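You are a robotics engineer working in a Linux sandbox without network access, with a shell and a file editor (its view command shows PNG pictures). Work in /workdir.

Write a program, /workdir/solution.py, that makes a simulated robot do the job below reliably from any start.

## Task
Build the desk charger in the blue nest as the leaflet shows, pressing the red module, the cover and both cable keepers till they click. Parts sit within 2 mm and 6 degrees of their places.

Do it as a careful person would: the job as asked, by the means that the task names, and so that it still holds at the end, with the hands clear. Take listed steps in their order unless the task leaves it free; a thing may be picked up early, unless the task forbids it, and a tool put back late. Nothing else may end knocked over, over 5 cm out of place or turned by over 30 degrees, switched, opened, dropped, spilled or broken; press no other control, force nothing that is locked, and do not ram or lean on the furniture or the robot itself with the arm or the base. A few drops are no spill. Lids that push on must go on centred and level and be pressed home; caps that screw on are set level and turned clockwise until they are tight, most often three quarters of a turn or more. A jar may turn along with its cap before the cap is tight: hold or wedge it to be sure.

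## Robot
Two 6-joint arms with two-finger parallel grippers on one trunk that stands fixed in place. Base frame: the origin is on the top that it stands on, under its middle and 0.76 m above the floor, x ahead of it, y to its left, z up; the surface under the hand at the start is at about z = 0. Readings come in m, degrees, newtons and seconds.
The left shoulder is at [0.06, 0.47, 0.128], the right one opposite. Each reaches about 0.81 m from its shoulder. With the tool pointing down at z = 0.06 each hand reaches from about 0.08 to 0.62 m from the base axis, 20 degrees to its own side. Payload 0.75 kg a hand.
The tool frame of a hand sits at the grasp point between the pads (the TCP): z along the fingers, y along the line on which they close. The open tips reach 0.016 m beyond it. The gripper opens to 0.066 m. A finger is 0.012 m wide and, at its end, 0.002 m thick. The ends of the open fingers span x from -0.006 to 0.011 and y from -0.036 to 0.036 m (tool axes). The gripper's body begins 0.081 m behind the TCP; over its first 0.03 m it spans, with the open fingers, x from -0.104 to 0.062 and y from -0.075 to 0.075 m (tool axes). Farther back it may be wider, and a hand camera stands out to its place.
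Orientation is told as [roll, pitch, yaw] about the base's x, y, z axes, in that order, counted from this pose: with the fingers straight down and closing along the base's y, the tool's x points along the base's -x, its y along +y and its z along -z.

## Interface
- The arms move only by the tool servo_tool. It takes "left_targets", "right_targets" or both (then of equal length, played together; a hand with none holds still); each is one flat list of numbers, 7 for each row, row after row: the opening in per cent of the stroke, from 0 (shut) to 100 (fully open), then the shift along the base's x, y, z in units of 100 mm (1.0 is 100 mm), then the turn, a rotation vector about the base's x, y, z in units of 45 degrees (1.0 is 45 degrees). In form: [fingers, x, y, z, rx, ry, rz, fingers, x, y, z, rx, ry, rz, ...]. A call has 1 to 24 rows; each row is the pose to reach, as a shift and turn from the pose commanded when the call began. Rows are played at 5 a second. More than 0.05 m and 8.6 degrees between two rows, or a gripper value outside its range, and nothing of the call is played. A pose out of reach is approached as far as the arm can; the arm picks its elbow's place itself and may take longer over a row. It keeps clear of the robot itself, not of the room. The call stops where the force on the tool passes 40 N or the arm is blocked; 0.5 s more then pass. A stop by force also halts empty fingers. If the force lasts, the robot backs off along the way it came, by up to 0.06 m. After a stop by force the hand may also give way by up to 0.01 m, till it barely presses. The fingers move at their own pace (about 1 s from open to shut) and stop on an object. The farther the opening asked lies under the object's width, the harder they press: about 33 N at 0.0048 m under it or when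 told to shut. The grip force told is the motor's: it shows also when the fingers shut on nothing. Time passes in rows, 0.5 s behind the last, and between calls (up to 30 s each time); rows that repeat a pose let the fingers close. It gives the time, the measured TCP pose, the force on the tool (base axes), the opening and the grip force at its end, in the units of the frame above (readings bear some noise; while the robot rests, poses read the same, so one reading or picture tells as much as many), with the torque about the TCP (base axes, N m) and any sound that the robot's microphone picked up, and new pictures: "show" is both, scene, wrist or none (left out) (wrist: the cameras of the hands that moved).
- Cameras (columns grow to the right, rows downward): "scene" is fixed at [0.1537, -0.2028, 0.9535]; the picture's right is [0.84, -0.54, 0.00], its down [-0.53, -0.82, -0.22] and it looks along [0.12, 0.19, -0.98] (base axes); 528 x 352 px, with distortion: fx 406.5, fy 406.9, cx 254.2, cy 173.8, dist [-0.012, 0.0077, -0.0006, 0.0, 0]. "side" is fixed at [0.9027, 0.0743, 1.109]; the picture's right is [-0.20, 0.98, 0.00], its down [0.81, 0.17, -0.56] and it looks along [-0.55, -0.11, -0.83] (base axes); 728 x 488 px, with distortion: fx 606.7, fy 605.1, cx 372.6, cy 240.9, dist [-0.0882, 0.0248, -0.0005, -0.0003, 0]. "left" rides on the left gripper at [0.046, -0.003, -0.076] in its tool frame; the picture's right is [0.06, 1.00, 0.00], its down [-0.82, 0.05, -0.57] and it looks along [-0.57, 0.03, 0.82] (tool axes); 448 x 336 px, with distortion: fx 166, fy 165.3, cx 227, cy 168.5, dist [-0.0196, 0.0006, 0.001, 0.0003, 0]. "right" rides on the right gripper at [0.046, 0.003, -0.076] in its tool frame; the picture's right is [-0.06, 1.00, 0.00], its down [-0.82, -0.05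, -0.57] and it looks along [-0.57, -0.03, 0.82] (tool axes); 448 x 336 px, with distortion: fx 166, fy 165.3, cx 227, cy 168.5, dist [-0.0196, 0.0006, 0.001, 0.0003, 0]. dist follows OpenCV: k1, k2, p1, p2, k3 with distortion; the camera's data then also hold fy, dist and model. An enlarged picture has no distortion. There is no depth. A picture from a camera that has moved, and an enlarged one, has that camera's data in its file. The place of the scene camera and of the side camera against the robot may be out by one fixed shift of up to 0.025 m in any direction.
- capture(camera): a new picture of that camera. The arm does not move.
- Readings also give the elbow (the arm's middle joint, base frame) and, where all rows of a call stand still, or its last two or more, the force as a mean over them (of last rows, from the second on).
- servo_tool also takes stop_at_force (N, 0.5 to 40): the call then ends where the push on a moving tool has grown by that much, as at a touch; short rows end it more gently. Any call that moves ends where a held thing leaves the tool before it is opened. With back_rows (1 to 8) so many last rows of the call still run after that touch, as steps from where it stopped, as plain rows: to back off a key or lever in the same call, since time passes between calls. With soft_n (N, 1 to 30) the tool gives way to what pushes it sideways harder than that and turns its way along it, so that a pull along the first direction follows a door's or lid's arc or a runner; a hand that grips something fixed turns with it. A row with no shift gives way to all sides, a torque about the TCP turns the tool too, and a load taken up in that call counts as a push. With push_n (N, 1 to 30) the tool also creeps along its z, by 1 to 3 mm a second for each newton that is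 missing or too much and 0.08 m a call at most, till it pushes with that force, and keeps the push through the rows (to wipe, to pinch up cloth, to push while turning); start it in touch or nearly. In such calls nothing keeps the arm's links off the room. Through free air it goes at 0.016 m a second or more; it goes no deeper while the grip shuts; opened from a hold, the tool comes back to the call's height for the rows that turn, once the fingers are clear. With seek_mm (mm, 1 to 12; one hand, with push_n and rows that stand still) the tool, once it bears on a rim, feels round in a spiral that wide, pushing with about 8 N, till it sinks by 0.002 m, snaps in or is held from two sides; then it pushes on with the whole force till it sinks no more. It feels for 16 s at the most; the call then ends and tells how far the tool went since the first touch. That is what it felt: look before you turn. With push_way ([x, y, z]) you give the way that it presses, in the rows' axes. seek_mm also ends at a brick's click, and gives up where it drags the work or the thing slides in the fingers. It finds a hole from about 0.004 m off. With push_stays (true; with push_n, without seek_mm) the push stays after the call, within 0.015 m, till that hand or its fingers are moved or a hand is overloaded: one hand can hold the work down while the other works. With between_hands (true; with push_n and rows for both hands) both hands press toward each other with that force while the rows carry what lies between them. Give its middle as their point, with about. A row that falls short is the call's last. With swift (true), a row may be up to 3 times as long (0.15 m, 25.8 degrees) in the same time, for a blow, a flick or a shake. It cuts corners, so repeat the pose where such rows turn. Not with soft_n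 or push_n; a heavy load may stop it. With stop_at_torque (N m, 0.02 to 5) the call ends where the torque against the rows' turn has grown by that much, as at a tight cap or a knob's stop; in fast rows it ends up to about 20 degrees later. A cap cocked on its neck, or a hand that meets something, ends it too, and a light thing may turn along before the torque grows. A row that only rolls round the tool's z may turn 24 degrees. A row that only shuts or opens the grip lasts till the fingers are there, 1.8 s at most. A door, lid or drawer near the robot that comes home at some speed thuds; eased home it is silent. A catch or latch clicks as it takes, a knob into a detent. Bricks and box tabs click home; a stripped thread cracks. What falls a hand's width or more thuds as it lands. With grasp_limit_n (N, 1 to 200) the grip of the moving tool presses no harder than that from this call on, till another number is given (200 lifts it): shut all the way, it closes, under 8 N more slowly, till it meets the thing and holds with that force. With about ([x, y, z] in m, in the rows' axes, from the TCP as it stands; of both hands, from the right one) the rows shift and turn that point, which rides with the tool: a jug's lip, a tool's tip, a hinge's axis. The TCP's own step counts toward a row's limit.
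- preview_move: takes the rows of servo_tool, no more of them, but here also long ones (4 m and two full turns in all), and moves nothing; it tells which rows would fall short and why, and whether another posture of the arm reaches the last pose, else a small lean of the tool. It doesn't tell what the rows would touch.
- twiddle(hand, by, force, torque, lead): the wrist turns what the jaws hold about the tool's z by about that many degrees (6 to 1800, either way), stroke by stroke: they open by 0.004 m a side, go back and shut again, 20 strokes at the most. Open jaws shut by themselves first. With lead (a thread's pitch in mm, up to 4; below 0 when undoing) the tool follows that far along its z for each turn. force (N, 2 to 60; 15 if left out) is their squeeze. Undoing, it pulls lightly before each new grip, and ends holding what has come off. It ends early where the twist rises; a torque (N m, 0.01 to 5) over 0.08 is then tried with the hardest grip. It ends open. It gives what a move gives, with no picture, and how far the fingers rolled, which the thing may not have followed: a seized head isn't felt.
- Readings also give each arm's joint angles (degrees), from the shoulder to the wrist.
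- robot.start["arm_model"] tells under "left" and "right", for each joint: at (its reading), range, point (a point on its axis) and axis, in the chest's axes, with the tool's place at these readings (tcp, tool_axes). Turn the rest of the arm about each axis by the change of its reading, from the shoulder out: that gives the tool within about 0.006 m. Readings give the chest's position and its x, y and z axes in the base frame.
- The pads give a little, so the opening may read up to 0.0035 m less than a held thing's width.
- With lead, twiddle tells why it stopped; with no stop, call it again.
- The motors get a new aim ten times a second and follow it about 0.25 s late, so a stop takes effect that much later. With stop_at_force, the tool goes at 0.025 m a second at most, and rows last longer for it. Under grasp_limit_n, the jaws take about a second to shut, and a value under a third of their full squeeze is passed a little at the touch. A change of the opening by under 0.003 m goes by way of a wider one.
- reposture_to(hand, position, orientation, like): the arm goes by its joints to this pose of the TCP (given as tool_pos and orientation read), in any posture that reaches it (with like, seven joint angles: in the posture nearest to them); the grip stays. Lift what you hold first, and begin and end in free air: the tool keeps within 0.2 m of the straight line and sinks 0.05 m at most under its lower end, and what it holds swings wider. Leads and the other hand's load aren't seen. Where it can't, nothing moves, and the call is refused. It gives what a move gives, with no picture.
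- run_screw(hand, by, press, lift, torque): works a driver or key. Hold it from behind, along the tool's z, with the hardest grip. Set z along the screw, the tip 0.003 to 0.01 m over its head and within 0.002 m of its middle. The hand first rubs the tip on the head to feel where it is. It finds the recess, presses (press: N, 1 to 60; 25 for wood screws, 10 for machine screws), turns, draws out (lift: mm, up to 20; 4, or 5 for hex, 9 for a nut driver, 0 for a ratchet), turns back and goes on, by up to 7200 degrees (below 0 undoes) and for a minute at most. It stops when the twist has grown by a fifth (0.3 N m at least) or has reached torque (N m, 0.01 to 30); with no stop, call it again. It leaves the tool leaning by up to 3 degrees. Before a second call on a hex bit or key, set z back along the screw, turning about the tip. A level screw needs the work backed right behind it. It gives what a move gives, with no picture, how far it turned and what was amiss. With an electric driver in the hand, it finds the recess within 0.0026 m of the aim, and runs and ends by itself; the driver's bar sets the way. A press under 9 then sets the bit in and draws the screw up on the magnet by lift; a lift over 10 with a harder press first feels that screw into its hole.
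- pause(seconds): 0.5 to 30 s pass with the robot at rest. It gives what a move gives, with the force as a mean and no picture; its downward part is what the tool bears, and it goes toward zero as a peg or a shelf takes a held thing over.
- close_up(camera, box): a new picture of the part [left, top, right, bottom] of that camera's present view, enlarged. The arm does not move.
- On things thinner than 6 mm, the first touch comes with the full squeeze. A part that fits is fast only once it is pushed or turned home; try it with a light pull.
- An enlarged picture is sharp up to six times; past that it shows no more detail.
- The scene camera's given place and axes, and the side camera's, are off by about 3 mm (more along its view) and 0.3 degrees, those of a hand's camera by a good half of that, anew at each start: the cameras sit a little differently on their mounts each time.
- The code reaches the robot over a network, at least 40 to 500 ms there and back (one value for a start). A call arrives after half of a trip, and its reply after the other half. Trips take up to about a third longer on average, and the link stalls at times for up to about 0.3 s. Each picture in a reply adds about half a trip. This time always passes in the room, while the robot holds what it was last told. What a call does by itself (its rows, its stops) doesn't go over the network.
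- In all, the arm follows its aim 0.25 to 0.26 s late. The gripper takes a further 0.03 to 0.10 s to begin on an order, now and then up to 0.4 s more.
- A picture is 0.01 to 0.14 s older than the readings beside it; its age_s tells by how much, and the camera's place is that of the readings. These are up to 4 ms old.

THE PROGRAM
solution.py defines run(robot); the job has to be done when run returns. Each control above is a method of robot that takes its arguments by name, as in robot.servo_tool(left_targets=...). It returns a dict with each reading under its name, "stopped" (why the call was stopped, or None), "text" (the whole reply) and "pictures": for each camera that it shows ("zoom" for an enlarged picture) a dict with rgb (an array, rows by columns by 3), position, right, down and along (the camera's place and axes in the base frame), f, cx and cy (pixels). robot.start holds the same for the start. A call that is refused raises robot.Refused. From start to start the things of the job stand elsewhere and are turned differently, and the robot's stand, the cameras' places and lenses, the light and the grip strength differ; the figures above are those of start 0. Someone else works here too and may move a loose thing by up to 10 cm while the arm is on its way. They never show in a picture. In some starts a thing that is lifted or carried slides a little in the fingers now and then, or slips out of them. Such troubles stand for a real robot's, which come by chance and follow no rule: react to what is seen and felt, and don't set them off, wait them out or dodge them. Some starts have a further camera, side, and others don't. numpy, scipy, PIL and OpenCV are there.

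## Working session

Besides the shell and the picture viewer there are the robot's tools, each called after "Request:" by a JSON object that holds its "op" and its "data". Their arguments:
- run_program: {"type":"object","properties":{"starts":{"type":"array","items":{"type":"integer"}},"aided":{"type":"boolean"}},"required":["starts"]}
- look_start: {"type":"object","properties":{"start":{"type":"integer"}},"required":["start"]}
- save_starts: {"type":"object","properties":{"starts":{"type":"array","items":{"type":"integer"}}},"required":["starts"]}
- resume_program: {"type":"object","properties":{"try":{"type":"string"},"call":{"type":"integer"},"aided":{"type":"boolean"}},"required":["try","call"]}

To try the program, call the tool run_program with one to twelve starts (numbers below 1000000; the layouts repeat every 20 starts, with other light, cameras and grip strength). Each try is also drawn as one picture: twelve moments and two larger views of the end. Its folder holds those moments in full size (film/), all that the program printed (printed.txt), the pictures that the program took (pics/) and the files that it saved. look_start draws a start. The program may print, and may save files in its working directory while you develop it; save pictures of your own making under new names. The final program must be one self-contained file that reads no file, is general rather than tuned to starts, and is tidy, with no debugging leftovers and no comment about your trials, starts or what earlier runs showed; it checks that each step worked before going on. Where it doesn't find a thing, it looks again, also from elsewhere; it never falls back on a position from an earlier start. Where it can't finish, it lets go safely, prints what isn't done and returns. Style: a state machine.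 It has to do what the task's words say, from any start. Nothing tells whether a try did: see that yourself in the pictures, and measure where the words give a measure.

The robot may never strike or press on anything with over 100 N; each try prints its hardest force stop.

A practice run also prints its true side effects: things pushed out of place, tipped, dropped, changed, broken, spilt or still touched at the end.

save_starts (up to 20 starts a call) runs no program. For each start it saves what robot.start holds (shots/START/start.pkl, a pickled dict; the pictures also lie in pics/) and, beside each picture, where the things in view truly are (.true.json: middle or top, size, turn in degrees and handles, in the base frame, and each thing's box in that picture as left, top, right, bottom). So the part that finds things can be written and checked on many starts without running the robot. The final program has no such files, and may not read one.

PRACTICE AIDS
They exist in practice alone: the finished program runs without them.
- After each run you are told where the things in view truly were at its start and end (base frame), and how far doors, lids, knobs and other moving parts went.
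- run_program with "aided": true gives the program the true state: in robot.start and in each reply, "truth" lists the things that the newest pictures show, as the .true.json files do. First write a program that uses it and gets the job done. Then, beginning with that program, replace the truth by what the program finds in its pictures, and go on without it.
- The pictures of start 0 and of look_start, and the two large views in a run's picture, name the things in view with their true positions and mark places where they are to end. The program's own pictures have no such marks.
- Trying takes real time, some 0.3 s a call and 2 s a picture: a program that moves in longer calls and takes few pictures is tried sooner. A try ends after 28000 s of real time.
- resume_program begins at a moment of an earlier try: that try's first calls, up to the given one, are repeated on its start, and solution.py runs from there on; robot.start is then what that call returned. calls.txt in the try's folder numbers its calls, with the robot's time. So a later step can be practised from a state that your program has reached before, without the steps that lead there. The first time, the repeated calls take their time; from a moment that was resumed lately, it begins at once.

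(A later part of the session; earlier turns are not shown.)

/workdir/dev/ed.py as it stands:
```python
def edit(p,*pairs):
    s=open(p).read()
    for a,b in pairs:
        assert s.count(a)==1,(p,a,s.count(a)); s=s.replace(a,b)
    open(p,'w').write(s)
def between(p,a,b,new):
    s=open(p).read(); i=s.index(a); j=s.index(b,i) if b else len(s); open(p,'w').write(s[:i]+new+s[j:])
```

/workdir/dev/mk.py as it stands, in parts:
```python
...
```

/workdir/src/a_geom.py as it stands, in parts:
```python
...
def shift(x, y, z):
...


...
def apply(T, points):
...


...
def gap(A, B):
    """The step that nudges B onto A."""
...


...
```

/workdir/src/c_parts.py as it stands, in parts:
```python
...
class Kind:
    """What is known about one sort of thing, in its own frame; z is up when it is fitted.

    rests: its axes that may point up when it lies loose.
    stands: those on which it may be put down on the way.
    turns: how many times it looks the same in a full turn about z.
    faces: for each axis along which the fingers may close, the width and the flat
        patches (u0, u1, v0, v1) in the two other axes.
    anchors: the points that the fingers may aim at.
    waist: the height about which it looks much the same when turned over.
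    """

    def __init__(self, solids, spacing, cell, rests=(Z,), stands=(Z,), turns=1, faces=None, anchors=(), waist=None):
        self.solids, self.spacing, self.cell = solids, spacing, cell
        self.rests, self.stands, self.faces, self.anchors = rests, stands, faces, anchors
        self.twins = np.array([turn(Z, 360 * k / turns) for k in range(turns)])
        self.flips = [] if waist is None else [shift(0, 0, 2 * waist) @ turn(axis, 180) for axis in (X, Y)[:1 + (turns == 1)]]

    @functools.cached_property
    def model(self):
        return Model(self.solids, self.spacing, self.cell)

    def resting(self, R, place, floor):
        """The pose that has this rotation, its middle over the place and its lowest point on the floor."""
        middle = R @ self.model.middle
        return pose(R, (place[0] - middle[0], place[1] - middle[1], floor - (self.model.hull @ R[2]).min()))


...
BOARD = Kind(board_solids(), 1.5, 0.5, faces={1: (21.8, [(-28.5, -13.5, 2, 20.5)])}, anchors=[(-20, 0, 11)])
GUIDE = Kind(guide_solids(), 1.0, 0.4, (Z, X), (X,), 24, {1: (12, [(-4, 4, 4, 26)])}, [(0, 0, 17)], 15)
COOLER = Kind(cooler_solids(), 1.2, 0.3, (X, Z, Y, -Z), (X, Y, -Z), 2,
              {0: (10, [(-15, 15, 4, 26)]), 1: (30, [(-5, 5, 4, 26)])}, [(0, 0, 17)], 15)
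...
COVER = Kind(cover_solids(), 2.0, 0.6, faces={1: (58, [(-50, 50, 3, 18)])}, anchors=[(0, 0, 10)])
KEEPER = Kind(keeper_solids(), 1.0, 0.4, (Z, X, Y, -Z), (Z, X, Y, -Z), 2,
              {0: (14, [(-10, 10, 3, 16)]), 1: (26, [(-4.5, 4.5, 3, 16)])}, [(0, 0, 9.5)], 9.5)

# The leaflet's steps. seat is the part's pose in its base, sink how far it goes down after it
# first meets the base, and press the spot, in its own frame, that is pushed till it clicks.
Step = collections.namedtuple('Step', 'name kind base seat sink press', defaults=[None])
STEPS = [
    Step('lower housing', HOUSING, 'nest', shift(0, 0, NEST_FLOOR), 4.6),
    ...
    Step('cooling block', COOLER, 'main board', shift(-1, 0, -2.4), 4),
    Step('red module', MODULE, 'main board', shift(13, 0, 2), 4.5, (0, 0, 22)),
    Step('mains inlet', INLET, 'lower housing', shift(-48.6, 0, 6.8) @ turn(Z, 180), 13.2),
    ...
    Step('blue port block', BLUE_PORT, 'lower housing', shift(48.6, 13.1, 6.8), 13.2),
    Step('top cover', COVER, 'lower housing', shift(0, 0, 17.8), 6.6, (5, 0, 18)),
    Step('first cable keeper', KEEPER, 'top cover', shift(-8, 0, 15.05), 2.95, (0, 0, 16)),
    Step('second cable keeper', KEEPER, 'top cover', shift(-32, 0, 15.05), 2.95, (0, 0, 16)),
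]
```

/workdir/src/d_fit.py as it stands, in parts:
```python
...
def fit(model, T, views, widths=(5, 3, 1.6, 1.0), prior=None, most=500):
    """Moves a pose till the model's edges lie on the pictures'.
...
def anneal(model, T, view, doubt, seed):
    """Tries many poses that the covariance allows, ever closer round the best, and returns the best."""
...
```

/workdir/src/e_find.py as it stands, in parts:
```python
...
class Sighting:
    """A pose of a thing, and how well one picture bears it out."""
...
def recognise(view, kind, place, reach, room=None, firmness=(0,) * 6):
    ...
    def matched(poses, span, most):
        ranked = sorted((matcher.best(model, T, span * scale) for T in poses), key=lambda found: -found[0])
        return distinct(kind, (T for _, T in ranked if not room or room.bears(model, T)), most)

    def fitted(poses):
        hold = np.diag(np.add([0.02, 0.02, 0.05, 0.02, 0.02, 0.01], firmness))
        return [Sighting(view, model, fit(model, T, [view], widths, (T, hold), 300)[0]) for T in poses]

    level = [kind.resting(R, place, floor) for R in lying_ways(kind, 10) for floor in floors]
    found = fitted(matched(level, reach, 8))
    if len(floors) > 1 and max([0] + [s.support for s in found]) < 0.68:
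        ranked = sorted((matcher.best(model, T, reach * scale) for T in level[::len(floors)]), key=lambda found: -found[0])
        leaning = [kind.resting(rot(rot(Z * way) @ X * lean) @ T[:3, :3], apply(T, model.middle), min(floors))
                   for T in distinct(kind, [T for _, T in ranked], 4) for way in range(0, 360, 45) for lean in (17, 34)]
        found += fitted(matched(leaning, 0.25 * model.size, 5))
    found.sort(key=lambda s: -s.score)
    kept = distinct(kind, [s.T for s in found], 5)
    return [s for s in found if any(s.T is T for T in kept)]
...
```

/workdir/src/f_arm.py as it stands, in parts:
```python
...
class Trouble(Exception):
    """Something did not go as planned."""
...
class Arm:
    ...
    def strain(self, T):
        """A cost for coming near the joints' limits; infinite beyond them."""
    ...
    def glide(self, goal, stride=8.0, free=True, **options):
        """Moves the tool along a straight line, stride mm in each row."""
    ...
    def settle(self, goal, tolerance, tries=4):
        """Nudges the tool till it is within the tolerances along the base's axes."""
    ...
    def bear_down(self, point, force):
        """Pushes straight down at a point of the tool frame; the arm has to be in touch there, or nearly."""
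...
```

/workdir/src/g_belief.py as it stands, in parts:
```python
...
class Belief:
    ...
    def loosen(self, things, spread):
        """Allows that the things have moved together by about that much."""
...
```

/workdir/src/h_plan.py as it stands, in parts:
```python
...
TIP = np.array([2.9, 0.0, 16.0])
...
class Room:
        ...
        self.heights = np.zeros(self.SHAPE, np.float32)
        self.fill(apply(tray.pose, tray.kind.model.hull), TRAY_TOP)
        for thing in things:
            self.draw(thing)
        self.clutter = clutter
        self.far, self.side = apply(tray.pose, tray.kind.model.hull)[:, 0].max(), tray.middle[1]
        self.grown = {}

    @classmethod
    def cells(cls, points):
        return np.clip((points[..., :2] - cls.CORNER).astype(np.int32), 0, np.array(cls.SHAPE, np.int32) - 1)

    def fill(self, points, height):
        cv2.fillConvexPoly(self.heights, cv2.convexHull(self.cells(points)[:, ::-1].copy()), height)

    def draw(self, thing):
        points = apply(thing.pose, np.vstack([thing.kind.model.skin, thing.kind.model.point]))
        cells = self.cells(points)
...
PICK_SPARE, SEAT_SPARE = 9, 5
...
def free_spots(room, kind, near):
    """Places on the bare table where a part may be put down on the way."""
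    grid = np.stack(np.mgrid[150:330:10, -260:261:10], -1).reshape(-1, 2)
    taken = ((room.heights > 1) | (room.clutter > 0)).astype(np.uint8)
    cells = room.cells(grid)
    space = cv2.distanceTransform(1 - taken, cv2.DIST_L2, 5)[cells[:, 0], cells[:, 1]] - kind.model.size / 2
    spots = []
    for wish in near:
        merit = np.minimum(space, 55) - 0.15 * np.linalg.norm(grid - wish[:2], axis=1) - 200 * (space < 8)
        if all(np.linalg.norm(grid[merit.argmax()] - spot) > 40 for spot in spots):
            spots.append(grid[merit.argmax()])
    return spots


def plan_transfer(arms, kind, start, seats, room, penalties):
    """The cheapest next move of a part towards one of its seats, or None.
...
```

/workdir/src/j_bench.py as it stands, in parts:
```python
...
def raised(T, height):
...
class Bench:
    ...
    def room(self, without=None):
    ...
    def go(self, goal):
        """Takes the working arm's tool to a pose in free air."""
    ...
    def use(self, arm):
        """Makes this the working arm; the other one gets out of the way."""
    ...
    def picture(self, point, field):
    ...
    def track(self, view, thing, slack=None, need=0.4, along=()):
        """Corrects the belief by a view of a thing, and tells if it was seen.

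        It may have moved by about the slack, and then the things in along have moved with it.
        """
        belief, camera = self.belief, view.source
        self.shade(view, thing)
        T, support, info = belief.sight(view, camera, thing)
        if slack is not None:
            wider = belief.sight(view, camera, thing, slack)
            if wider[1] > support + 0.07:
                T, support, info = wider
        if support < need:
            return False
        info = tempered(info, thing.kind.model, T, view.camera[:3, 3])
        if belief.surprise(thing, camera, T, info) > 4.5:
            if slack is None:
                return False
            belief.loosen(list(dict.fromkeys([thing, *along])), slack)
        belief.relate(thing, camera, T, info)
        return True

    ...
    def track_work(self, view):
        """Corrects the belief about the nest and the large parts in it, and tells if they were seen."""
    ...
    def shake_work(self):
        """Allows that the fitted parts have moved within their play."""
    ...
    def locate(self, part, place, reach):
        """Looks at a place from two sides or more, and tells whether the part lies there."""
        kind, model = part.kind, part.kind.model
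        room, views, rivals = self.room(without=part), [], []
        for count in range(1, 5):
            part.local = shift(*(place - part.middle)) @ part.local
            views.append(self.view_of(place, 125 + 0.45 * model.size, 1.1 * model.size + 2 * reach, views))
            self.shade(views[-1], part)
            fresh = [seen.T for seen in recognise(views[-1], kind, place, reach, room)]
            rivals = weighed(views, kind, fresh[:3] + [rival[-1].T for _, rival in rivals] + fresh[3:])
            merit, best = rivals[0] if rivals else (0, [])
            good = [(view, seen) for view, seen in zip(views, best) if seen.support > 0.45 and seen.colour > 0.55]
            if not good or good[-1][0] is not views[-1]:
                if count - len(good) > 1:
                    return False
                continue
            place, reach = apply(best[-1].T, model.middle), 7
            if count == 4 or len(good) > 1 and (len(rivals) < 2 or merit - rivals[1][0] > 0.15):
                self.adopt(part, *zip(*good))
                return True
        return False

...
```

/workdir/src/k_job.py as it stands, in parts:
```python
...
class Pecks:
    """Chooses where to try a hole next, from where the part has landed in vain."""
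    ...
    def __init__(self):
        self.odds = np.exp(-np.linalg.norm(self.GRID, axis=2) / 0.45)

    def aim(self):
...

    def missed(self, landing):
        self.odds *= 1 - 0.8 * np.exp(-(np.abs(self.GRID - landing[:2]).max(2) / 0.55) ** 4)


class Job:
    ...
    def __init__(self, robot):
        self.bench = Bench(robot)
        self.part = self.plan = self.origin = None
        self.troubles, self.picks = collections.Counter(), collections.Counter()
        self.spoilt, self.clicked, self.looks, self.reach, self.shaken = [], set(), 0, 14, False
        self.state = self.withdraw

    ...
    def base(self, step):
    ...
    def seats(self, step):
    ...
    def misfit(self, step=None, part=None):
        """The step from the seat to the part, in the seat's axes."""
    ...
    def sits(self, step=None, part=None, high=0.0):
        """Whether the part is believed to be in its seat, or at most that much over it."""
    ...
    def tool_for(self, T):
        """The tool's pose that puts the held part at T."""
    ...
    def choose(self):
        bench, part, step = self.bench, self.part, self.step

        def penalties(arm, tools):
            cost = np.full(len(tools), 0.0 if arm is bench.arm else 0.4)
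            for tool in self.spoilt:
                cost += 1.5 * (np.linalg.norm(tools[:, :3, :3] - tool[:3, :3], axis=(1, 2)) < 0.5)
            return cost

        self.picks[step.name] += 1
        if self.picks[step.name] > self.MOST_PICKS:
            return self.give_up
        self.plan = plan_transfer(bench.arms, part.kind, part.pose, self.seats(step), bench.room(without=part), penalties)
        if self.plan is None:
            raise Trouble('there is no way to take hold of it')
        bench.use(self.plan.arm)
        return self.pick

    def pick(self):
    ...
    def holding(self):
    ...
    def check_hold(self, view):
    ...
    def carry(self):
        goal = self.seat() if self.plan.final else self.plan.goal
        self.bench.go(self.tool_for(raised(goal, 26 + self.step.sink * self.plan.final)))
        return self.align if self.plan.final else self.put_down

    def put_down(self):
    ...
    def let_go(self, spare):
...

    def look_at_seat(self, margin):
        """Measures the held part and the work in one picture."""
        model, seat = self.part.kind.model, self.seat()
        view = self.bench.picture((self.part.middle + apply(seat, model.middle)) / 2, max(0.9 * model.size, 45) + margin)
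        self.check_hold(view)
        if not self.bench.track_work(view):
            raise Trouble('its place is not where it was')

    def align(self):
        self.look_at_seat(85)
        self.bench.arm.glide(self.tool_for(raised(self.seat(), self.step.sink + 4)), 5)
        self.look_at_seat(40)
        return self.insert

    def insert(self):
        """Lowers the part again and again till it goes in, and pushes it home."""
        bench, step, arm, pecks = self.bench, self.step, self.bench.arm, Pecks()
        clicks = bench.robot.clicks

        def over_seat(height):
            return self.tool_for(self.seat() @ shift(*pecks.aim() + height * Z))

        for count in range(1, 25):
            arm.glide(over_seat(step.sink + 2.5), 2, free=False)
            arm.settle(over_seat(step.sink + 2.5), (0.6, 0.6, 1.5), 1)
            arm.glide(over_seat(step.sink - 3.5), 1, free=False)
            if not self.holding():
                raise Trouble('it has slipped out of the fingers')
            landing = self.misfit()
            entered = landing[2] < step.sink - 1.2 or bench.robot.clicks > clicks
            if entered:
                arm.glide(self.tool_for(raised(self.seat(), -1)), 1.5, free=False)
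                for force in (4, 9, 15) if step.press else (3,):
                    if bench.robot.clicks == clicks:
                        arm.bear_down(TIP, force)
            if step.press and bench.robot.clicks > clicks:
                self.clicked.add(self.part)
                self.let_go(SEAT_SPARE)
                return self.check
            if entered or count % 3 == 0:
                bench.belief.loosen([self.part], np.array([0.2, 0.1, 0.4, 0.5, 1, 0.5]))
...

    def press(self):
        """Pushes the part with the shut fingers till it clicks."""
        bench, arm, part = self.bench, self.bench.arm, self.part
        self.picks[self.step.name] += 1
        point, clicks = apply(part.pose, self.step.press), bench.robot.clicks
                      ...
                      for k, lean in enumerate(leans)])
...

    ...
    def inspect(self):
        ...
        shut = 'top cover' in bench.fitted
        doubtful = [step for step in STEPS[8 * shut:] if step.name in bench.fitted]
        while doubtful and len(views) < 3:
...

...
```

```bash
cd /workdir && python - <<'E'
import sys; sys.path.insert(0,'dev')
from ed import *
edit('src/e_find.py',
("""        hold = np.diag(np.add([0.02, 0.02, 0.05, 0.02, 0.02, 0.01], firmness))
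        return [Sighting(view, model, fit(model, T, [view], widths, (T, hold), 300)[0]) for T in poses]
""","""        hold, doubt = np.diag(np.add([0.02, 0.02, 0.05, 0.02, 0.02, 0.01], firmness)), np.diag(np.square([1, 1, 1.3, 1.2, 1.2, 3]))
        for rank, T in enumerate(poses):
            fits = [fit(model, T, [view], widths, (T, hold), 300)]
            if rank < 4 and not any(firmness):
                fits.append(fit(model, anneal(model, T, view, doubt, rank), [view], widths[-3:], (T, hold), 300))
            yield Sighting(view, model, max(fits, key=lambda found: found[1])[0])
"""),
("found = fitted(matched(level, reach, 8))","found = list(fitted(matched(level, reach, 8)))"))
edit('src/j_bench.py',("""            good = [(view, seen) for view, seen in zip(views, best) if seen.support > 0.45 and seen.colour > 0.55]
""","""            need = max([0.45] + [0.72 * seen.support for seen in best])
            good = [(view, seen) for view, seen in zip(views, best) if seen.support > need and seen.colour > 0.55]
"""))
E
export OMP_NUM_THREADS=1 OPENBLAS_NUM_THREADS=1; python dev/t_loc.py HOUSING,BOARD,COVER,GUIDE '022*'> /tmp/b.txt & python dev/t_loc.py COOLER > /tmp/a.txt; wait;  cat /tmp/a.txt /tmp/b.txt | cut -c1-150
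```

```text
start3:140 COOL (-2.0, 90) t89 [-3.  1.  1.]  | s0.82 d0.15 az-1 | s0.82,0.85 d0.28 az-2 3.5s
start3:171 COOL (150.0, 90) t89 [-2.  1. -0.]  | s0.81 d0.08 az151 | s0.81,0.88 d0.24 az151 2.4s
start3:138 COOL (-2.0, 90) t90 [-2.  1.  2.]  | s0.82 d0.12 az-1 | s0.82,0.82 d0.14 az-2 2.4s
start3:166 COOL (149.0, 90) t89 [-2.  2. -0.]  | s0.80 d0.11 az151 | s0.80,0.87 d0.26 az150 2.4s
start9:135 COOL (-90.0, 0) t0 [ 1. -2.  0.]  | s0.73 d0.10 az90 | s0.73,0.82 d0.23 az90 3.2s
start1:221 COOL (-129.0, 90) t90 [-2. -2. -0.]  | s0.70 d0.09 az-128 | s0.71,0.74 d0.18 az-129 3.0s
start1:252 COOL (-129.0, 90) t90 [-1. -1. -1.]  | s0.76 d0.13 az-129 | s0.77,0.78 d0.24 az-129 3.3s
start1:274 COOL (-30.0, 90) t90 [-2. -2. -1.]  | s0.79 d0.10 az-31 | s0.79,0.68 d0.20 az-30 2.3s
start2:147 COOL (-98.0, 90) t90 [-0. -4. -1.]  | s0.76 d0.13 az-99 | s0.75,0.80 d0.27 az-99 3.1s
start2:170 COOL (60.0, 90) t92 [-0. -2.  0.]  | s0.75 d0.01 az60 | s0.75,0.83 d0.13 az59 2.5s
start5:216 COOL (-118.0, 90) t91 [-3.  0. -0.]  | s0.80 d0.12 az54 | s0.80,0.82 d0.15 az53 2.6s
start5:240 COOL (150.0, 90) t90 [-4.  0. -0.]  | s0.84 d0.14 az150 | s0.84,0.89 d0.27 az150 2.7s
start6:217 COOL (-172.0, 90) t90 [ 0. -0. -0.]  | s0.79 d0.12 az-172 | s0.79,0.85 d0.26 az-171 2.8s
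start6:240 COOL (-172.0, 90) t92 [ 1. -0.  0.]  | s0.84 d0.10 az-171 | s0.84,0.80 d0.22 az-171 2.7s
start6:266 COOL (30.0, 90) t90 [ 1. -2.  0.]  | s0.76 d0.01 az-150 | s0.76,0.85 d0.09 az30 2.4s
start6:292 COOL (-150.0, 90) t90 [ 1. -2.  0.]  | s0.76 d0.13 az-150 | s0.76,0.86 d0.27 az-150 2.5s
start1:49 HOUS (-90.0, 0) t0 [-3. -1.  0.]  | s0.75 d0.11 az-90 | s0.75,0.75 d0.25 az-90 3.7s
start1:86 BOAR (-90.0, 0) t1 [-2. -0. -2.]  | s0.56 d0.58 az-90 | s0.56,0.55 d1.83 az-90 3.0s
start1:123 GUID (-177.0, 2) t1 [-2.  0.  1.]  | s0.69 d0.14 az7 | s0.69,0.72 d0.33 az2 1.6s
start1:169 GUID (-67.0, 90) t88 [-1. -1.  2.]  | s0.73 d0.30 az-157 | s0.73,0.82 d0.57 az-158 1.5s
start1:189 GUID (-90.0, 90) t93 [-1. -1.  1.]  | s0.81 d0.44 az180 | s0.82,0.75 d0.75 az-178 1.5s
start2:35 HOUS (-104.0, 0) t0 [ 1. -4. -1.]  | s0.83 d0.12 az-104 | s0.83,0.73 d0.28 az-105 2.4s
start2:79 BOAR (-38.0, 0) t1 [-0. -7. -1.]  | s0.66 d1.09 az-38 | s0.65,0.62 d2.04 az-38 3.7s
start2:112 GUID (-65.0, 2) t2 [ 3. -4.  1.]  | s0.83 d0.22 az16 | s0.82,0.78 d0.37 az-3 1.6s
start2:372 COVE (-90.0, 0) t2 [ 1. -4. -1.]  | s0.85 d0.10 az-91 | s0.85,0.73 d0.21 az-90 1.8s
start2:421 COVE (-90.0, 0) t1 [-0. -6. -2.]  | s0.83 d0.11 az-91 | s0.83,0.79 d0.23 az-90 1.7s
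start2:465 COVE (-90.0, 0) t1 [ 1. -5. -1.]  | s0.76 d0.12 az-91 | s0.76,0.84 d0.22 az-91 1.7s
start2:511 COVE (-90.0, 0) t1 [ 0. -7. -1.]  | s0.85 d0.10 az-91 | s0.85,0.79 d0.22 az-91 2.0s
start2:557 COVE (-90.0, 0) t1 [ 0. -6. -1.]  | s0.75 d0.09 az-91 | s0.74,0.79 d0.20 az-91 1.7s
start2:604 COVE (-90.0, 0) t1 [-0. -6. -1.]  | s0.84 d0.10 az-91 | s0.84,0.79 d0.23 az-91 1.7s
start2:653 COVE (-90.0, 0) t1 [ 1. -6. -1.]  | s0.75 d0.10 az-91 | s0.75,0.79 d0.21 az-91 2.0s
start2:701 COVE (-90.0, 0) t1 [ 0. -6. -1.]  | s0.82 d0.10 az-91 | s0.82,0.79 d0.23 az-91 2.0s
start2:751 COVE (-90.0, 0) t1 [ 0. -6. -1.]  | s0.76 d0.11 az-91 | s0.76,0.76 d0.21 az-91 1.8s
start2:802 COVE (-90.0, 0) t1 [ 1. -6. -1.]  | s0.77 d0.11 az-90 | s0.77,0.78 d0.21 az-90 1.9s
start2:849 COVE (-89.0, 0) t1 [ 1. -7. -1.]  | s0.83 d0.10 az-90 | s0.83,0.80 d0.22 az-90 1.6s
start5:35 HOUS (-16.0, 0) t1 [-4.  2.  0.]  | s0.75 d0.15 az-16 | s0.75,0.74 d0.26 az-16 2.3s
start5:64 BOAR (-90.0, 0) t2 [-4.  2. -0.]  | s0.59 d0.89 az-90 | s0.59,0.63 d1.29 az-90 3.4s
start5:111 GUID (-46.0, 2) t2 [-4.  1.  2.]  | s0.74 d0.17 az-4 | s0.75,0.81 d0.37 az-5 1.4s
start5:158 GUID (-70.0, 90) t89 [-4.  1.  2.]  | s0.74 d0.26 az20 | s0.76,0.77 d0.72 az20 1.4s
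start5:185 GUID (-120.0, 90) t88 [-3. -0.  1.]  | s0.77 d0.40 az-29 | s0.78,0.77 d0.80 az-30 1.4s
start6:33 HOUS (48.0, 0) t0 [-4. -1. -1.]  | s0.82 d0.16 az48 | s0.82,0.71 d0.30 az48 2.2s
start6:63 BOAR (-3.0, 0) t0 [-3. -1.  1.]  | s0.67 d1.09 az-3 | s0.67,0.67 d2.00 az-3 2.4s
start6:118 GUID (-79.0, 2) t2 [-2.  0.  1.]  | s0.78 d0.14 az13 | s0.78,0.69 d0.29 az1 1.3s
start6:158 GUID (-57.0, 90) t92 [-2.  1.  1.]  | s0.78 d0.38 az-146 | s0.79,0.77 d0.66 az-147 1.4s
start6:181 GUID (30.0, 90) t92 [-2. -1.  2.]  | s0.75 d0.44 az-60 | s0.76,0.75 d0.83 az-58 1.6s
start6:476 COVE (-90.0, 0) t7 [0. 1. 1.]  | s0.71 d0.09 az-90 | s0.71,0.77 d0.22 az-90 2.0s
start6:524 COVE (-90.0, 0) t2 [-0.  2. -1.]  | s0.75 d0.09 az-90 | s0.75,0.76 d0.19 az-90 2.0s
start6:656 COVE (-90.0, 0) t0 [-0.  2. -1.]  | s0.74 d0.10 az-90 | s0.73,0.79 d0.21 az-90 2.3s
```

```bash
cd /workdir && python - <<'E'
import sys; sys.path.insert(0,'dev')
from ed import *
edit('src/j_bench.py',("need = max([0.45] + ","need = max([0.42] + "),
("        if support < need:\n","        if support < need * thing.kind.contrast:\n"))
edit('src/c_parts.py',
("""    waist: the height about which it looks much the same when turned over.
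""","""    waist: the height about which it looks much the same when turned over.
    contrast: how well its edges show where the light is poor.
"""),("anchors=(), waist=None):","anchors=(), waist=None, contrast=1.0):"),
("self.rests, self.stands, self.faces, self.anchors = rests, stands, faces, anchors","self.rests, self.stands, self.faces, self.anchors, self.contrast = rests, stands, faces, anchors, contrast"),
("[(0, 0, 17)], 15)\nCOOLER","[(0, 0, 17)], 15, 0.55)\nCOOLER"))
edit('src/h_plan.py',("""    @classmethod
    def cells(""","""    def lower(self, depth):
        self.heights -= depth
        self.grown.clear()

    @classmethod
    def cells("""),
("(room.heights > 1) |","(room.heights > room.heights.min() + 1) |"))
edit('src/k_job.py',
("""        self.plan = plan_transfer(bench.arms, part.kind, part.pose, self.seats(step), bench.room(without=part), penalties)
        if self.plan is None:
            raise Trouble('there is no way to take hold of it')
        bench.use(self.plan.arm)
        return self.pick
""","""        room = bench.room(without=part)
        for _ in range(4):  # a flat part may lie in one of the tray's shallow pockets
            self.plan = plan_transfer(bench.arms, part.kind, part.pose, self.seats(step), room, penalties)
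            if self.plan:
                bench.use(self.plan.arm)
                return self.pick
            room.lower(1.2)
        raise Trouble('there is no way to take hold of it')
"""),
("""        goal = self.seat() if self.plan.final else self.plan.goal
        self.bench.go(self.tool_for(raised(goal, 26 + self.step.sink * self.plan.final)))
        return self.align if self.plan.final else self.put_down
""","""        goal, self.pecks = self.seat() if self.plan.final else self.plan.goal, Pecks()
        self.bench.go(self.tool_for(raised(goal, 26 + self.step.sink * self.plan.final)))
        return self.align if self.plan.final else self.put_down
"""),
("""        self.odds = np.exp(-np.linalg.norm(self.GRID, axis=2) / 0.45)
""","""        self.odds, self.count = np.exp(-np.linalg.norm(self.GRID, axis=2) / 0.45), 0
"""),
("""    def missed(self, landing):
""","""    def missed(self, landing):
        self.count += 1
"""),
("self.part = self.plan = self.origin = None","self.part = self.plan = self.origin = self.pecks = None"),
("STEPS[8 * shut:] if step.name in bench.fitted]","STEPS if step.name in bench.fitted and (step.kind in (COVER, KEEPER) or not shut)]"))
between('src/k_job.py','    def look_at_seat(','    def press(','''    def look_at_seat(self, margin):
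        """Measures the held part and the work in one picture, and tells if the work was seen."""
        model, seat = self.part.kind.model, self.seat()
        view = self.bench.picture((self.part.middle + apply(seat, model.middle)) / 2, max(0.9 * model.size, 45) + margin)
        self.check_hold(view)
        return self.bench.track_work(view)

    def align(self):
        """Brings the part close over its seat. The cover hides that, so it is first held to either side."""
        arm, sink = self.bench.arm, self.step.sink
        for aside in (0, 50, -50) if self.step.kind is COVER else (0,):
            over = self.tool_for(self.seat() @ shift(0, aside, sink + 26))
            if np.linalg.norm(gap(over, arm.pose)[:3]) > 8 and np.isfinite(arm.strain(over)):
                arm.glide(over, 15)
            if not self.look_at_seat(85) and (aside or self.step.kind is not COVER):
                raise Trouble('its place is not where it was')
        if self.step.kind is COVER:
            arm.glide(self.tool_for(raised(self.seat(), sink + 20)), 10)
        arm.glide(self.tool_for(raised(self.seat(), sink + 4)), 5)
        if not self.look_at_seat(40) and self.step.kind is not COVER:
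            raise Trouble('its place is not where it was')
        return self.insert

    def insert(self):
        """Lowers the part once, and pushes it home if it goes in."""
        bench, step, arm, pecks = self.bench, self.step, self.bench.arm, self.pecks
        clicks = bench.robot.clicks

        def over_seat(height):
            return self.tool_for(self.seat() @ shift(*pecks.aim() + height * Z))

        arm.glide(over_seat(step.sink + 2.5), 2, free=False)
        arm.settle(over_seat(step.sink + 2.5), (0.6, 0.6, 1.5), 1)
        arm.glide(over_seat(step.sink - 3.5), 1, free=False)
        if not self.holding():
            raise Trouble('it has slipped out of the fingers')
        landing = self.misfit()
        entered = landing[2] < step.sink - 1.2 or bench.robot.clicks > clicks
        if entered:
            arm.glide(self.tool_for(raised(self.seat(), -1)), 1.5, free=False)
            for force in (4, 9, 15) if step.press else (3,):
                if bench.robot.clicks == clicks:
                    arm.bear_down(TIP, force)
        if step.press and bench.robot.clicks > clicks:
            self.clicked.add(self.part)
            self.let_go(SEAT_SPARE)
            return self.check
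        pecks.missed(landing)
        if entered or pecks.count % 3 == 0:
            bench.belief.loosen([self.part], np.array([0.2, 0.1, 0.4, 0.5, 1, 0.5]))
            bench.shake_work()
            self.look_at_seat(40)
            if self.misfit()[2] < (min(step.sink - 1.2, 3) if step.press else 1.2):
                self.let_go(SEAT_SPARE)
                return self.check
        if pecks.count >= 24:
            self.spoilt.append(self.origin @ self.plan.grip)
            raise Trouble('it does not go in')
        if pecks.count % 6:
            return self.insert
        arm.glide(raised(arm.pose, 12), 3, free=False)
        return self.align

''')
E
grep -n "step.sink - 0.5" src/k_job.py; python dev/mk.py limit=5000; (nohup sh -c 'sleep 200; top -b -n 1 | head -20' > /tmp/top.txt 2>&1 &)
```

```text
119:        if self.sits(high=step.sink - 0.5 if step.press else 0):
345:        if step.press and self.part not in self.clicked and self.sits(high=step.sink - 0.5):
```

```bash
cd /workdir && python - <<'E'
import sys; sys.path.insert(0,'dev')
from ed import *
edit('src/k_job.py',
("if self.sits(high=step.sink - 0.5 if step.press else 0):","if self.sits(high=step.proud):"),
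("self.sits(high=step.sink - 0.5):","self.sits(high=step.proud):"),
("if self.misfit()[2] < (min(step.sink - 1.2, 3) if step.press else 1.2):","if self.misfit()[2] < max(step.proud - 0.7, 1.2):"))
edit('src/c_parts.py',
("""# The leaflet's steps. seat is the part's pose in its base, sink how far it goes down after it
# first meets the base, and press the spot, in its own frame, that is pushed till it clicks.
Step = collections.namedtuple('Step', 'name kind base seat sink press', defaults=[None])
""","""# The leaflet's steps. seat is the part's pose in its base and sink how far it goes down after it
# first meets the base. press is the spot, in its own frame, that is pushed till it clicks, and
# proud how high over its seat it may stand before that.
Step = collections.namedtuple('Step', 'name kind base seat sink press proud', defaults=[None, 0.0])
"""),
("4.5, (0, 0, 22))","4.5, (0, 0, 22), 4.0)"),("6.6, (5, 0, 18))","6.6, (5, 0, 18), 4.0)"),
("shift(-8, 0, 15.05), 2.95, (0, 0, 16))","shift(-8, 0, 15.05), 2.95, (0, 0, 16), 2.4)"),
("shift(-32, 0, 15.05), 2.95, (0, 0, 16))","shift(-32, 0, 15.05), 2.95, (0, 0, 16), 2.4)"))
E
python dev/mk.py limit=5000; (nohup sh -c 'sleep 300; top -b -n 1 | head -20' > /tmp/top.txt 2>&1 &)
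```

```text
(no output)
```

Request:
{"op": "run_program", "data": {"starts": [100,101,103,105,108,114], "aided": true}}

```text
start 100: the program ran to its end; ended at 533 s after 322 calls; force stops 0; side effects: none; picture: runs/023_start100/film.png
truly, at the start (base frame, m): assembly nest middle [0.19, -0.075, 0.011], turned -76.0 degrees; lower housing middle [0.46, 0.158, 0.021], turned 179.0 degrees; main board middle [0.517, -0.119, 0.018], turned -81.0 degrees; mains inlet middle [0.254, 0.15, 0.011], turned 110.0 degrees; blue port block middle [0.517, -0.065, 0.009], turned 6.0 degrees; orange port block middle [0.362, 0.066, 0.023], turned 162.0 degrees; cooling block middle [0.379, -0.142, 0.021], turned -90.0 degrees; light guide middle [0.277, 0.058, 0.016], turned 4.0 degrees; control module middle [0.202, 0.063, 0.003], turned -66.0 degrees; top cover middle [0.277, -0.224, 0.013], turned 178.0 degrees; cable keeper middle [0.445, -0.027, 0.02], turned -50.0 degrees; cable keeper middle [0.348, -0.014, 0.02], turned 127.0 degrees; feeder side door middle [0.445, -0.459, 0.271], turned to 0.0 degrees (shut 0.0, open 110.0); kit tray middle [0.395, -0.022, 0.006], turned -90.0 degrees; closing jig middle [0.33, 0.22, 0.021], turned -90.0 degrees; torn foam tray middle [0.446, -0.294, 0.01], turned -105.0 degrees
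truly, at the end (base frame, m): assembly nest middle [0.19, -0.075, 0.011], turned -76.0 degrees; lower housing middle [0.19, -0.075, 0.026], turned 104.0 degrees; main board middle [0.517, -0.119, 0.018], turned -81.0 degrees; mains inlet middle [0.254, 0.15, 0.011], turned 110.0 degrees; blue port block middle [0.517, -0.065, 0.009], turned 6.0 degrees; orange port block middle [0.361, 0.066, 0.023], turned 162.0 degrees; cooling block middle [0.379, -0.142, 0.021], turned -90.0 degrees; light guide middle [0.277, 0.058, 0.016], turned 4.0 degrees; control module middle [0.202, 0.063, 0.003], turned -66.0 degrees; top cover middle [0.277, -0.224, 0.013], turned 178.0 degrees; cable keeper middle [0.445, -0.027, 0.02], turned -50.0 degrees; cable keeper middle [0.348, -0.014, 0.02], turned 127.0 degrees; usb test plug middle [0.203, 0.525, 0.004], turned -90.0 degrees; charger middle [0.278, 0.433, 0.01], turned -105.0 degrees; fitted charger board middle [0.291, 0.334, 0.01], turned -50.0 degrees; tester power button middle [0.244, 0.575, 0.027], slid to -0.0 (shut 0.0, open 0.003)
truly, parts that move: feeder side door turns from 0 (shut) to 110 (open) degrees: 0 at the start, 0 to 0 on the way, 0 at the end; manual feed button slides from 0 (shut) to 3 (open) mm: -0 at the start, -0 to -0 on the way, -0 at the end; tester power button slides from 0 (shut) to 3 (open) mm: -0 at the start, -0 to -0 on the way, -0 at the end; direction switch slides from 0 (shut) to 12 (open) mm: 0 at the start, 0 to 0 on the way, 0 at the end
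main board: there is no way to take hold of it
main board: there is no way to take hold of it
main board: there is no way to take hold of it
main board: there is no way to take hold of it
main board: there is no way to take hold of it
main board: there is no way to take hold of it
main board: there is no way to take hold of it
main board: there is no way to take hold of it
main board: there is no way to take hold of it
main board: there is no way to take hold of it
main board: there is no way to take hold of it
Not fitted: main board, light guide, cooling block, red module, mains inlet, orange port block, blue port block, top cover, first cable keeper, second cable keeper
END done 1 calls 322 t=533 real=817 cpu=117

start 101: the program ran to its end; ended at 1617 s after 836 calls; force stops 0; side effects: none; picture: runs/023_start101/film.png
truly, at the start (base frame, m): assembly nest middle [0.226, -0.028, 0.011], turned -85.0 degrees; lower housing middle [0.457, 0.09, 0.02], turned -90.0 degrees; main board middle [0.455, -0.15, 0.022], turned -90.0 degrees; mains inlet middle [0.515, 0.114, 0.011], turned -129.0 degrees; blue port block middle [0.507, -0.143, 0.011], turned 176.0 degrees; orange port block middle [0.206, -0.152, 0.011], turned -100.0 degrees; cooling block middle [0.275, -0.185, 0.005], turned -129.0 degrees; light guide middle [0.19, 0.098, 0.016], turned -177.0 degrees; control module middle [0.261, 0.133, 0.003], turned 7.0 degrees; top cover middle [0.457, -0.038, 0.018], turned -90.0 degrees; cable keeper middle [0.327, 0.021, 0.02], turned 179.0 degrees; cable keeper middle [0.369, -0.129, 0.02], turned -87.0 degrees; closing jig middle [0.33, 0.22, 0.021], turned -90.0 degrees; screwed charger board middle [0.475, 0.22, 0.02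], turned -80.0 degrees; kit tray middle [0.395, -0.022, 0.006], turned -90.0 degrees; feeder side door middle [0.445, -0.459, 0.271], turned to 0.0 degrees (shut 0.0, open 110.0)
truly, at the end (base frame, m): assembly nest middle [0.226, -0.028, 0.011], turned -85.0 degrees; lower housing middle [0.226, -0.027, 0.026], turned 95.0 degrees; main board middle [0.226, -0.027, 0.033], turned 95.0 degrees; mains inlet middle [0.23, -0.076, 0.033], turned 95.0 degrees; blue port block middle [0.21, 0.02, 0.033], turned 95.0 degrees; orange port block middle [0.236, 0.023, 0.033], turned 94.0 degrees; cooling block middle [0.226, -0.028, 0.033], turned 96.0 degrees; light guide middle [0.22, -0.001, 0.036], turned -163.0 degrees; control module middle [0.225, -0.014, 0.035], turned 95.0 degrees; top cover middle [0.226, -0.027, 0.042], turned 95.0 degrees; cable keeper middle [0.229, -0.059, 0.057], turned 95.0 degrees; cable keeper middle [0.227, -0.035, 0.057], turned -86.0 degrees; usb test plug middle [0.203, 0.525, 0.004], turned -90.0 degrees; fitted charger board middle [0.267, 0.436, 0.01], turned -105.0 degrees; charger middle [0.278, 0.433, 0.01], turned -105.0 degrees; electric screwdriver middle [0.268, -0.47, 0.02], turned -33.0 degrees
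truly, parts that move: feeder side door turns from 0 (shut) to 110 (open) degrees: 0 at the start, 0 to 0 on the way, 0 at the end; direction switch slides from 0 (shut) to 12 (open) mm: 0 at the start, 0 to 0 on the way, 0 at the end
lower housing: its place is not where it was
lower housing: its place is not where it was
lower housing: its place is not where it was
red module: it does not sit in its place
top cover: it does not go in
The charger is built.
END done 11 calls 836 t=1617 real=2357 cpu=183

start 103: the program ran to its end; ended at 1326 s after 702 calls; force stops 0; side effects: none; picture: runs/023_start103/film.png
truly, at the start (base frame, m): assembly nest middle [0.17, -0.093, 0.011], turned 160.0 degrees; lower housing middle [0.457, -0.01, 0.02], turned -90.0 degrees; main board middle [0.455, -0.25, 0.022], turned -90.0 degrees; mains inlet middle [0.437, 0.086, 0.011], turned -178.0 degrees; blue port block middle [0.384, -0.232, 0.023], turned 130.0 degrees; orange port block middle [0.371, -0.272, 0.023], turned 117.0 degrees; cooling block middle [0.521, 0.049, 0.005], turned -2.0 degrees; light guide middle [0.22, -0.257, 0.016], turned -73.0 degrees; control module middle [0.325, -0.002, 0.018], turned -90.0 degrees; top cover middle [0.457, -0.138, 0.018], turned -90.0 degrees; cable keeper middle [0.512, -0.251, 0.007], turned 164.0 degrees; cable keeper middle [0.262, -0.271, 0.008], turned -48.0 degrees; closing jig middle [0.33, 0.12, 0.021], turned -90.0 degrees; fitted charger board middle [0.291, 0.234, 0.01], turned -50.0 degrees; charger middle [0.3, 0.242, 0.01], turned -50.0 degrees; screwed charger board middle [0.475, 0.12, 0.02], turned -80.0 degrees
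truly, at the end (base frame, m): assembly nest middle [0.17, -0.093, 0.011], turned 160.0 degrees; lower housing middle [0.171, -0.093, 0.026], turned -20.0 degrees; main board middle [0.171, -0.093, 0.033], turned -20.0 degrees; mains inlet middle [0.125, -0.076, 0.033], turned -20.0 degrees; blue port block middle [0.221, -0.097, 0.033], turned -20.0 degrees; orange port block middle [0.212, -0.122, 0.033], turned -20.0 degrees; cooling block middle [0.17, -0.093, 0.033], turned 160.0 degrees; light guide middle [0.198, -0.099, 0.036], turned 167.0 degrees; control module middle [0.183, -0.098, 0.035], turned 160.0 degrees; top cover middle [0.171, -0.093, 0.042], turned -20.0 degrees; cable keeper middle [0.141, -0.082, 0.057], turned -20.0 degrees; cable keeper middle [0.163, -0.09, 0.057], turned -20.0 degrees; usb test plug middle [0.203, 0.425, 0.004], turned -90.0 degrees; fitted charger board middle [0.267, 0.336, 0.01], turned -105.0 degrees; charger middle [0.278, 0.333, 0.01], turned -105.0 degrees
cooling block: it is no longer where it was seen
orange port block: it does not go in
The charger is built.
END done 11 calls 702 t=1326 real=1994 cpu=186

start 105: the program ran to its end; ended at 3271 s after 1620 calls; force stops 0; side effects: none; picture: runs/023_start105/film.png
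truly, at the start (base frame, m): assembly nest middle [0.188, -0.107, 0.011], turned -112.0 degrees; lower housing middle [0.446, -0.02, 0.022], turned -16.0 degrees; main board middle [0.455, -0.25, 0.022], turned -90.0 degrees; mains inlet middle [0.414, 0.086, 0.011], turned -151.0 degrees; blue port block middle [0.262, -0.266, 0.011], turned 136.0 degrees; orange port block middle [0.521, -0.161, 0.011], turned 145.0 degrees; cooling block middle [0.385, -0.157, 0.017], turned -18.0 degrees; light guide middle [0.22, 0.042, 0.016], turned -46.0 degrees; control module middle [0.27, -0.08, 0.003], turned -12.0 degrees; top cover middle [0.457, -0.138, 0.018], turned -90.0 degrees; cable keeper middle [0.534, 0.102, 0.008], turned 161.0 degrees; cable keeper middle [0.266, -0.375, 0.008], turned 106.0 degrees; closing jig middle [0.33, 0.12, 0.021], turned -90.0 degrees; screwed charger board middle [0.475, 0.12, 0.02], turned -80.0 degrees; fitted charger board middle [0.291, 0.234, 0.01], turned -50.0 degrees; charger middle [0.3, 0.242, 0.01], turned -50.0 degrees
truly, at the end (base frame, m): assembly nest middle [0.188, -0.106, 0.011], turned -112.0 degrees; lower housing middle [0.188, -0.106, 0.026], turned -112.0 degrees; main board middle [0.188, -0.106, 0.033], turned -112.0 degrees; mains inlet middle [0.207, -0.061, 0.033], turned -112.0 degrees; blue port block middle [0.182, -0.156, 0.033], turned -112.0 degrees; orange port block middle [0.158, -0.146, 0.033], turned -113.0 degrees; cooling block middle [0.189, -0.105, 0.033], turned -111.0 degrees; light guide middle [0.182, -0.133, 0.036], turned 103.0 degrees; control module middle [0.184, -0.118, 0.035], turned -114.0 degrees; top cover middle [0.187, -0.084, 0.041], turned -111.0 degrees;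 cable keeper middle [0.534, 0.102, 0.008], turned 161.0 degrees; cable keeper middle [0.266, -0.375, 0.008], turned 106.0 degrees; usb test plug middle [0.203, 0.425, 0.004], turned -90.0 degrees; tester power button middle [0.244, 0.475, 0.027], slid to -0.0 (shut 0.0, open 0.003); test button middle [0.244, 0.522, 0.027], slid to -0.0 (shut 0.0, open 0.003); fitted charger board middle [0.267, 0.336, 0.01], turned -105.0 degrees
truly, parts that move: feeder side door turns from 0 (shut) to 110 (open) degrees: 0 at the start, 0 to 0 on the way, 0 at the end; tester power button slides from 0 (shut) to 3 (open) mm: -0 at the start, -0 to -0 on the way, -0 at the end; test button slides from 0 (shut) to 3 (open) mm: -0 at the start, -0 to -0 on the way, -0 at the end
cooling block: it may have come loose
top cover: the fingers did not close on it as planned
top cover: the fingers did not close on it as planned
top cover: the fingers did not close on it as planned
top cover: the fingers did not close on it as planned
top cover: the fingers did not close on it as planned
top cover: it is no longer where it was seen
top cover: the fingers did not close on it as planned
blue port block: it may have come loose
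top cover: the fingers did not close on it as planned
top cover: it does not go in
top cover: it does not sit in its place
cooling block: it may have come loose
cooling block: it is nowhere to be seen
red module: it may have come loose
cooling block: there is no way to take hold of it
mains inlet: it may have come loose
cooling block: it is nowhere to be seen
Not fitted: cooling block, red module, mains inlet, top cover, first cable keeper, second cable keeper
END done 5 calls 1620 t=3270 real=4173 cpu=711

start 108: the program ran to its end; ended at 1045 s after 567 calls; force stops 0; side effects: none; picture: runs/023_start108/film.png
truly, at the start (base frame, m): assembly nest middle [0.186, 0.089, 0.011], turned 20.0 degrees; lower housing middle [0.472, 0.19, 0.022], turned 1.0 degrees; main board middle [0.364, 0.127, 0.023], turned 177.0 degrees; mains inlet middle [0.348, 0.232, 0.023], turned -118.0 degrees; blue port block middle [0.354, -0.027, 0.023], turned 78.0 degrees; orange port block middle [0.519, -0.021, 0.011], turned -155.0 degrees; cooling block middle [0.199, -0.157, 0.005], turned -64.0 degrees; light guide middle [0.272, -0.006, 0.006], turned 90.0 degrees; control module middle [0.436, 0.272, 0.003], turned -164.0 degrees; top cover middle [0.457, 0.062, 0.018], turned -90.0 degrees; cable keeper middle [0.264, 0.221, 0.008], turned -68.0 degrees; cable keeper middle [0.379, -0.064, 0.02], turned 71.0 degrees; closing jig middle [0.33, 0.32, 0.021], turned -90.0 degrees; screwed charger board middle [0.475, 0.32, 0.02], turned -80.0 degrees; kit tray middle [0.395, 0.078, 0.006], turned -90.0 degrees; fitted charger board middle [0.291, 0.434, 0.01], turned -50.0 degrees
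truly, at the end (base frame, m): assembly nest middle [0.186, 0.089, 0.011], turned 20.0 degrees; lower housing middle [0.186, 0.089, 0.026], turned 21.0 degrees; main board middle [0.187, 0.089, 0.033], turned 20.0 degrees; mains inlet middle [0.14, 0.071, 0.033], turned 21.0 degrees; blue port block middle [0.227, 0.117, 0.033], turned 20.0 degrees; orange port block middle [0.236, 0.093, 0.033], turned 20.0 degrees; cooling block middle [0.185, 0.088, 0.033], turned -160.0 degrees; light guide middle [0.211, 0.102, 0.036], turned 113.0 degrees; control module middle [0.199, 0.093, 0.035], turned -160.0 degrees; top cover middle [0.186, 0.089, 0.042], turned 20.0 degrees; cable keeper middle [0.179, 0.086, 0.057], turned 20.0 degrees; cable keeper middle [0.156, 0.077, 0.057], turned 21.0 degrees; electric screwdriver middle [0.268, -0.37, 0.02], turned -33.0 degrees; fitted charger board middle [0.291, 0.434, 0.01], turned -50.0 degrees; usb test plug middle [0.203, 0.625, 0.004], turned -90.0 degrees; fitted charger board middle [0.267, 0.536, 0.01], turned -105.0 degrees
truly, parts that move: feeder side door turns from 0 (shut) to 110 (open) degrees: 0 at the start, 0 to 0 on the way, 0 at the end; direction switch slides from 0 (shut) to 12 (open) mm: 0 at the start, 0 to 0 on the way, 0 at the end; counter reset button slides from 0 (shut) to 3 (open) mm: -0 at the start, -0 to -0 on the way, -0 at the end
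red module: it does not sit in its place
light guide: it may have come loose
The charger is built.
END done 11 calls 567 t=1045 real=1611 cpu=147

start 114: the program ran to its end; ended at 713 s after 327 calls; force stops 0; side effects: none; picture: runs/023_start114/film.png
truly, at the start (base frame, m): assembly nest middle [0.175, -0.053, 0.011], turned -106.0 degrees; lower housing middle [0.457, 0.14, 0.02], turned -90.0 degrees; main board middle [0.503, -0.095, 0.02], turned 91.0 degrees; mains inlet middle [0.223, 0.091, 0.011], turned 179.0 degrees; blue port block middle [0.322, 0.129, 0.023], turned 176.0 degrees; orange port block middle [0.283, 0.145, 0.011], turned -93.0 degrees; cooling block middle [0.507, 0.091, 0.009], turned -180.0 degrees; light guide middle [0.519, -0.029, 0.016], turned 147.0 degrees; control module middle [0.349, 0.214, 0.003], turned 160.0 degrees; top cover middle [0.457, 0.012, 0.018], turned -90.0 degrees; cable keeper middle [0.348, -0.158, 0.011], turned 180.0 degrees; cable keeper middle [0.364, 0.139, 0.02], turned -105.0 degrees; closing jig middle [0.33, 0.27, 0.021], turned -90.0 degrees; kit tray middle [0.395, 0.028, 0.006], turned -90.0 degrees; torn foam tray middle [0.446, -0.244, 0.01], turned -105.0 degrees; screwed charger board middle [0.475, 0.27, 0.02], turned -80.0 degrees
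truly, at the end (base frame, m): assembly nest middle [0.175, -0.053, 0.011], turned -106.0 degrees; lower housing middle [0.175, -0.053, 0.026], turned 74.0 degrees; main board middle [0.503, -0.095, 0.02], turned 91.0 degrees; mains inlet middle [0.223, 0.091, 0.011], turned 179.0 degrees; blue port block middle [0.322, 0.129, 0.023], turned 176.0 degrees; orange port block middle [0.283, 0.145, 0.011], turned -93.0 degrees; cooling block middle [0.507, 0.091, 0.009], turned -180.0 degrees; light guide middle [0.519, -0.029, 0.016], turned 147.0 degrees; control module middle [0.349, 0.214, 0.003], turned 160.0 degrees; top cover middle [0.457, 0.012, 0.018], turned -90.0 degrees; cable keeper middle [0.348, -0.158, 0.011], turned 180.0 degrees; cable keeper middle [0.364, 0.139, 0.02], turned -105.0 degrees; electric screwdriver middle [0.268, -0.42, 0.02], turned -33.0 degrees; usb test plug middle [0.203, 0.575, 0.004], turned -90.0 degrees; fitted charger board middle [0.267, 0.486, 0.01], turned -105.0 degrees; fitted charger board middle [0.291, 0.384, 0.01], turned -50.0 degrees
truly, parts that move: feeder side door turns from 0 (shut) to 110 (open) degrees: 0 at the start, 0 to 0 on the way, 0 at the end
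main board: there is no way to take hold of it
main board: there is no way to take hold of it
main board: there is no way to take hold of it
main board: there is no way to take hold of it
main board: there is no way to take hold of it
main board: there is no way to take hold of it
main board: there is no way to take hold of it
main board: there is no way to take hold of it
main board: there is no way to take hold of it
main board: there is no way to take hold of it
main board: there is no way to take hold of it
Not fitted: main board, light guide, cooling block, red module, mains inlet, orange port block, blue port block, top cover, first cable keeper, second cable keeper
END done 1 calls 327 t=713 real=1013 cpu=141
```

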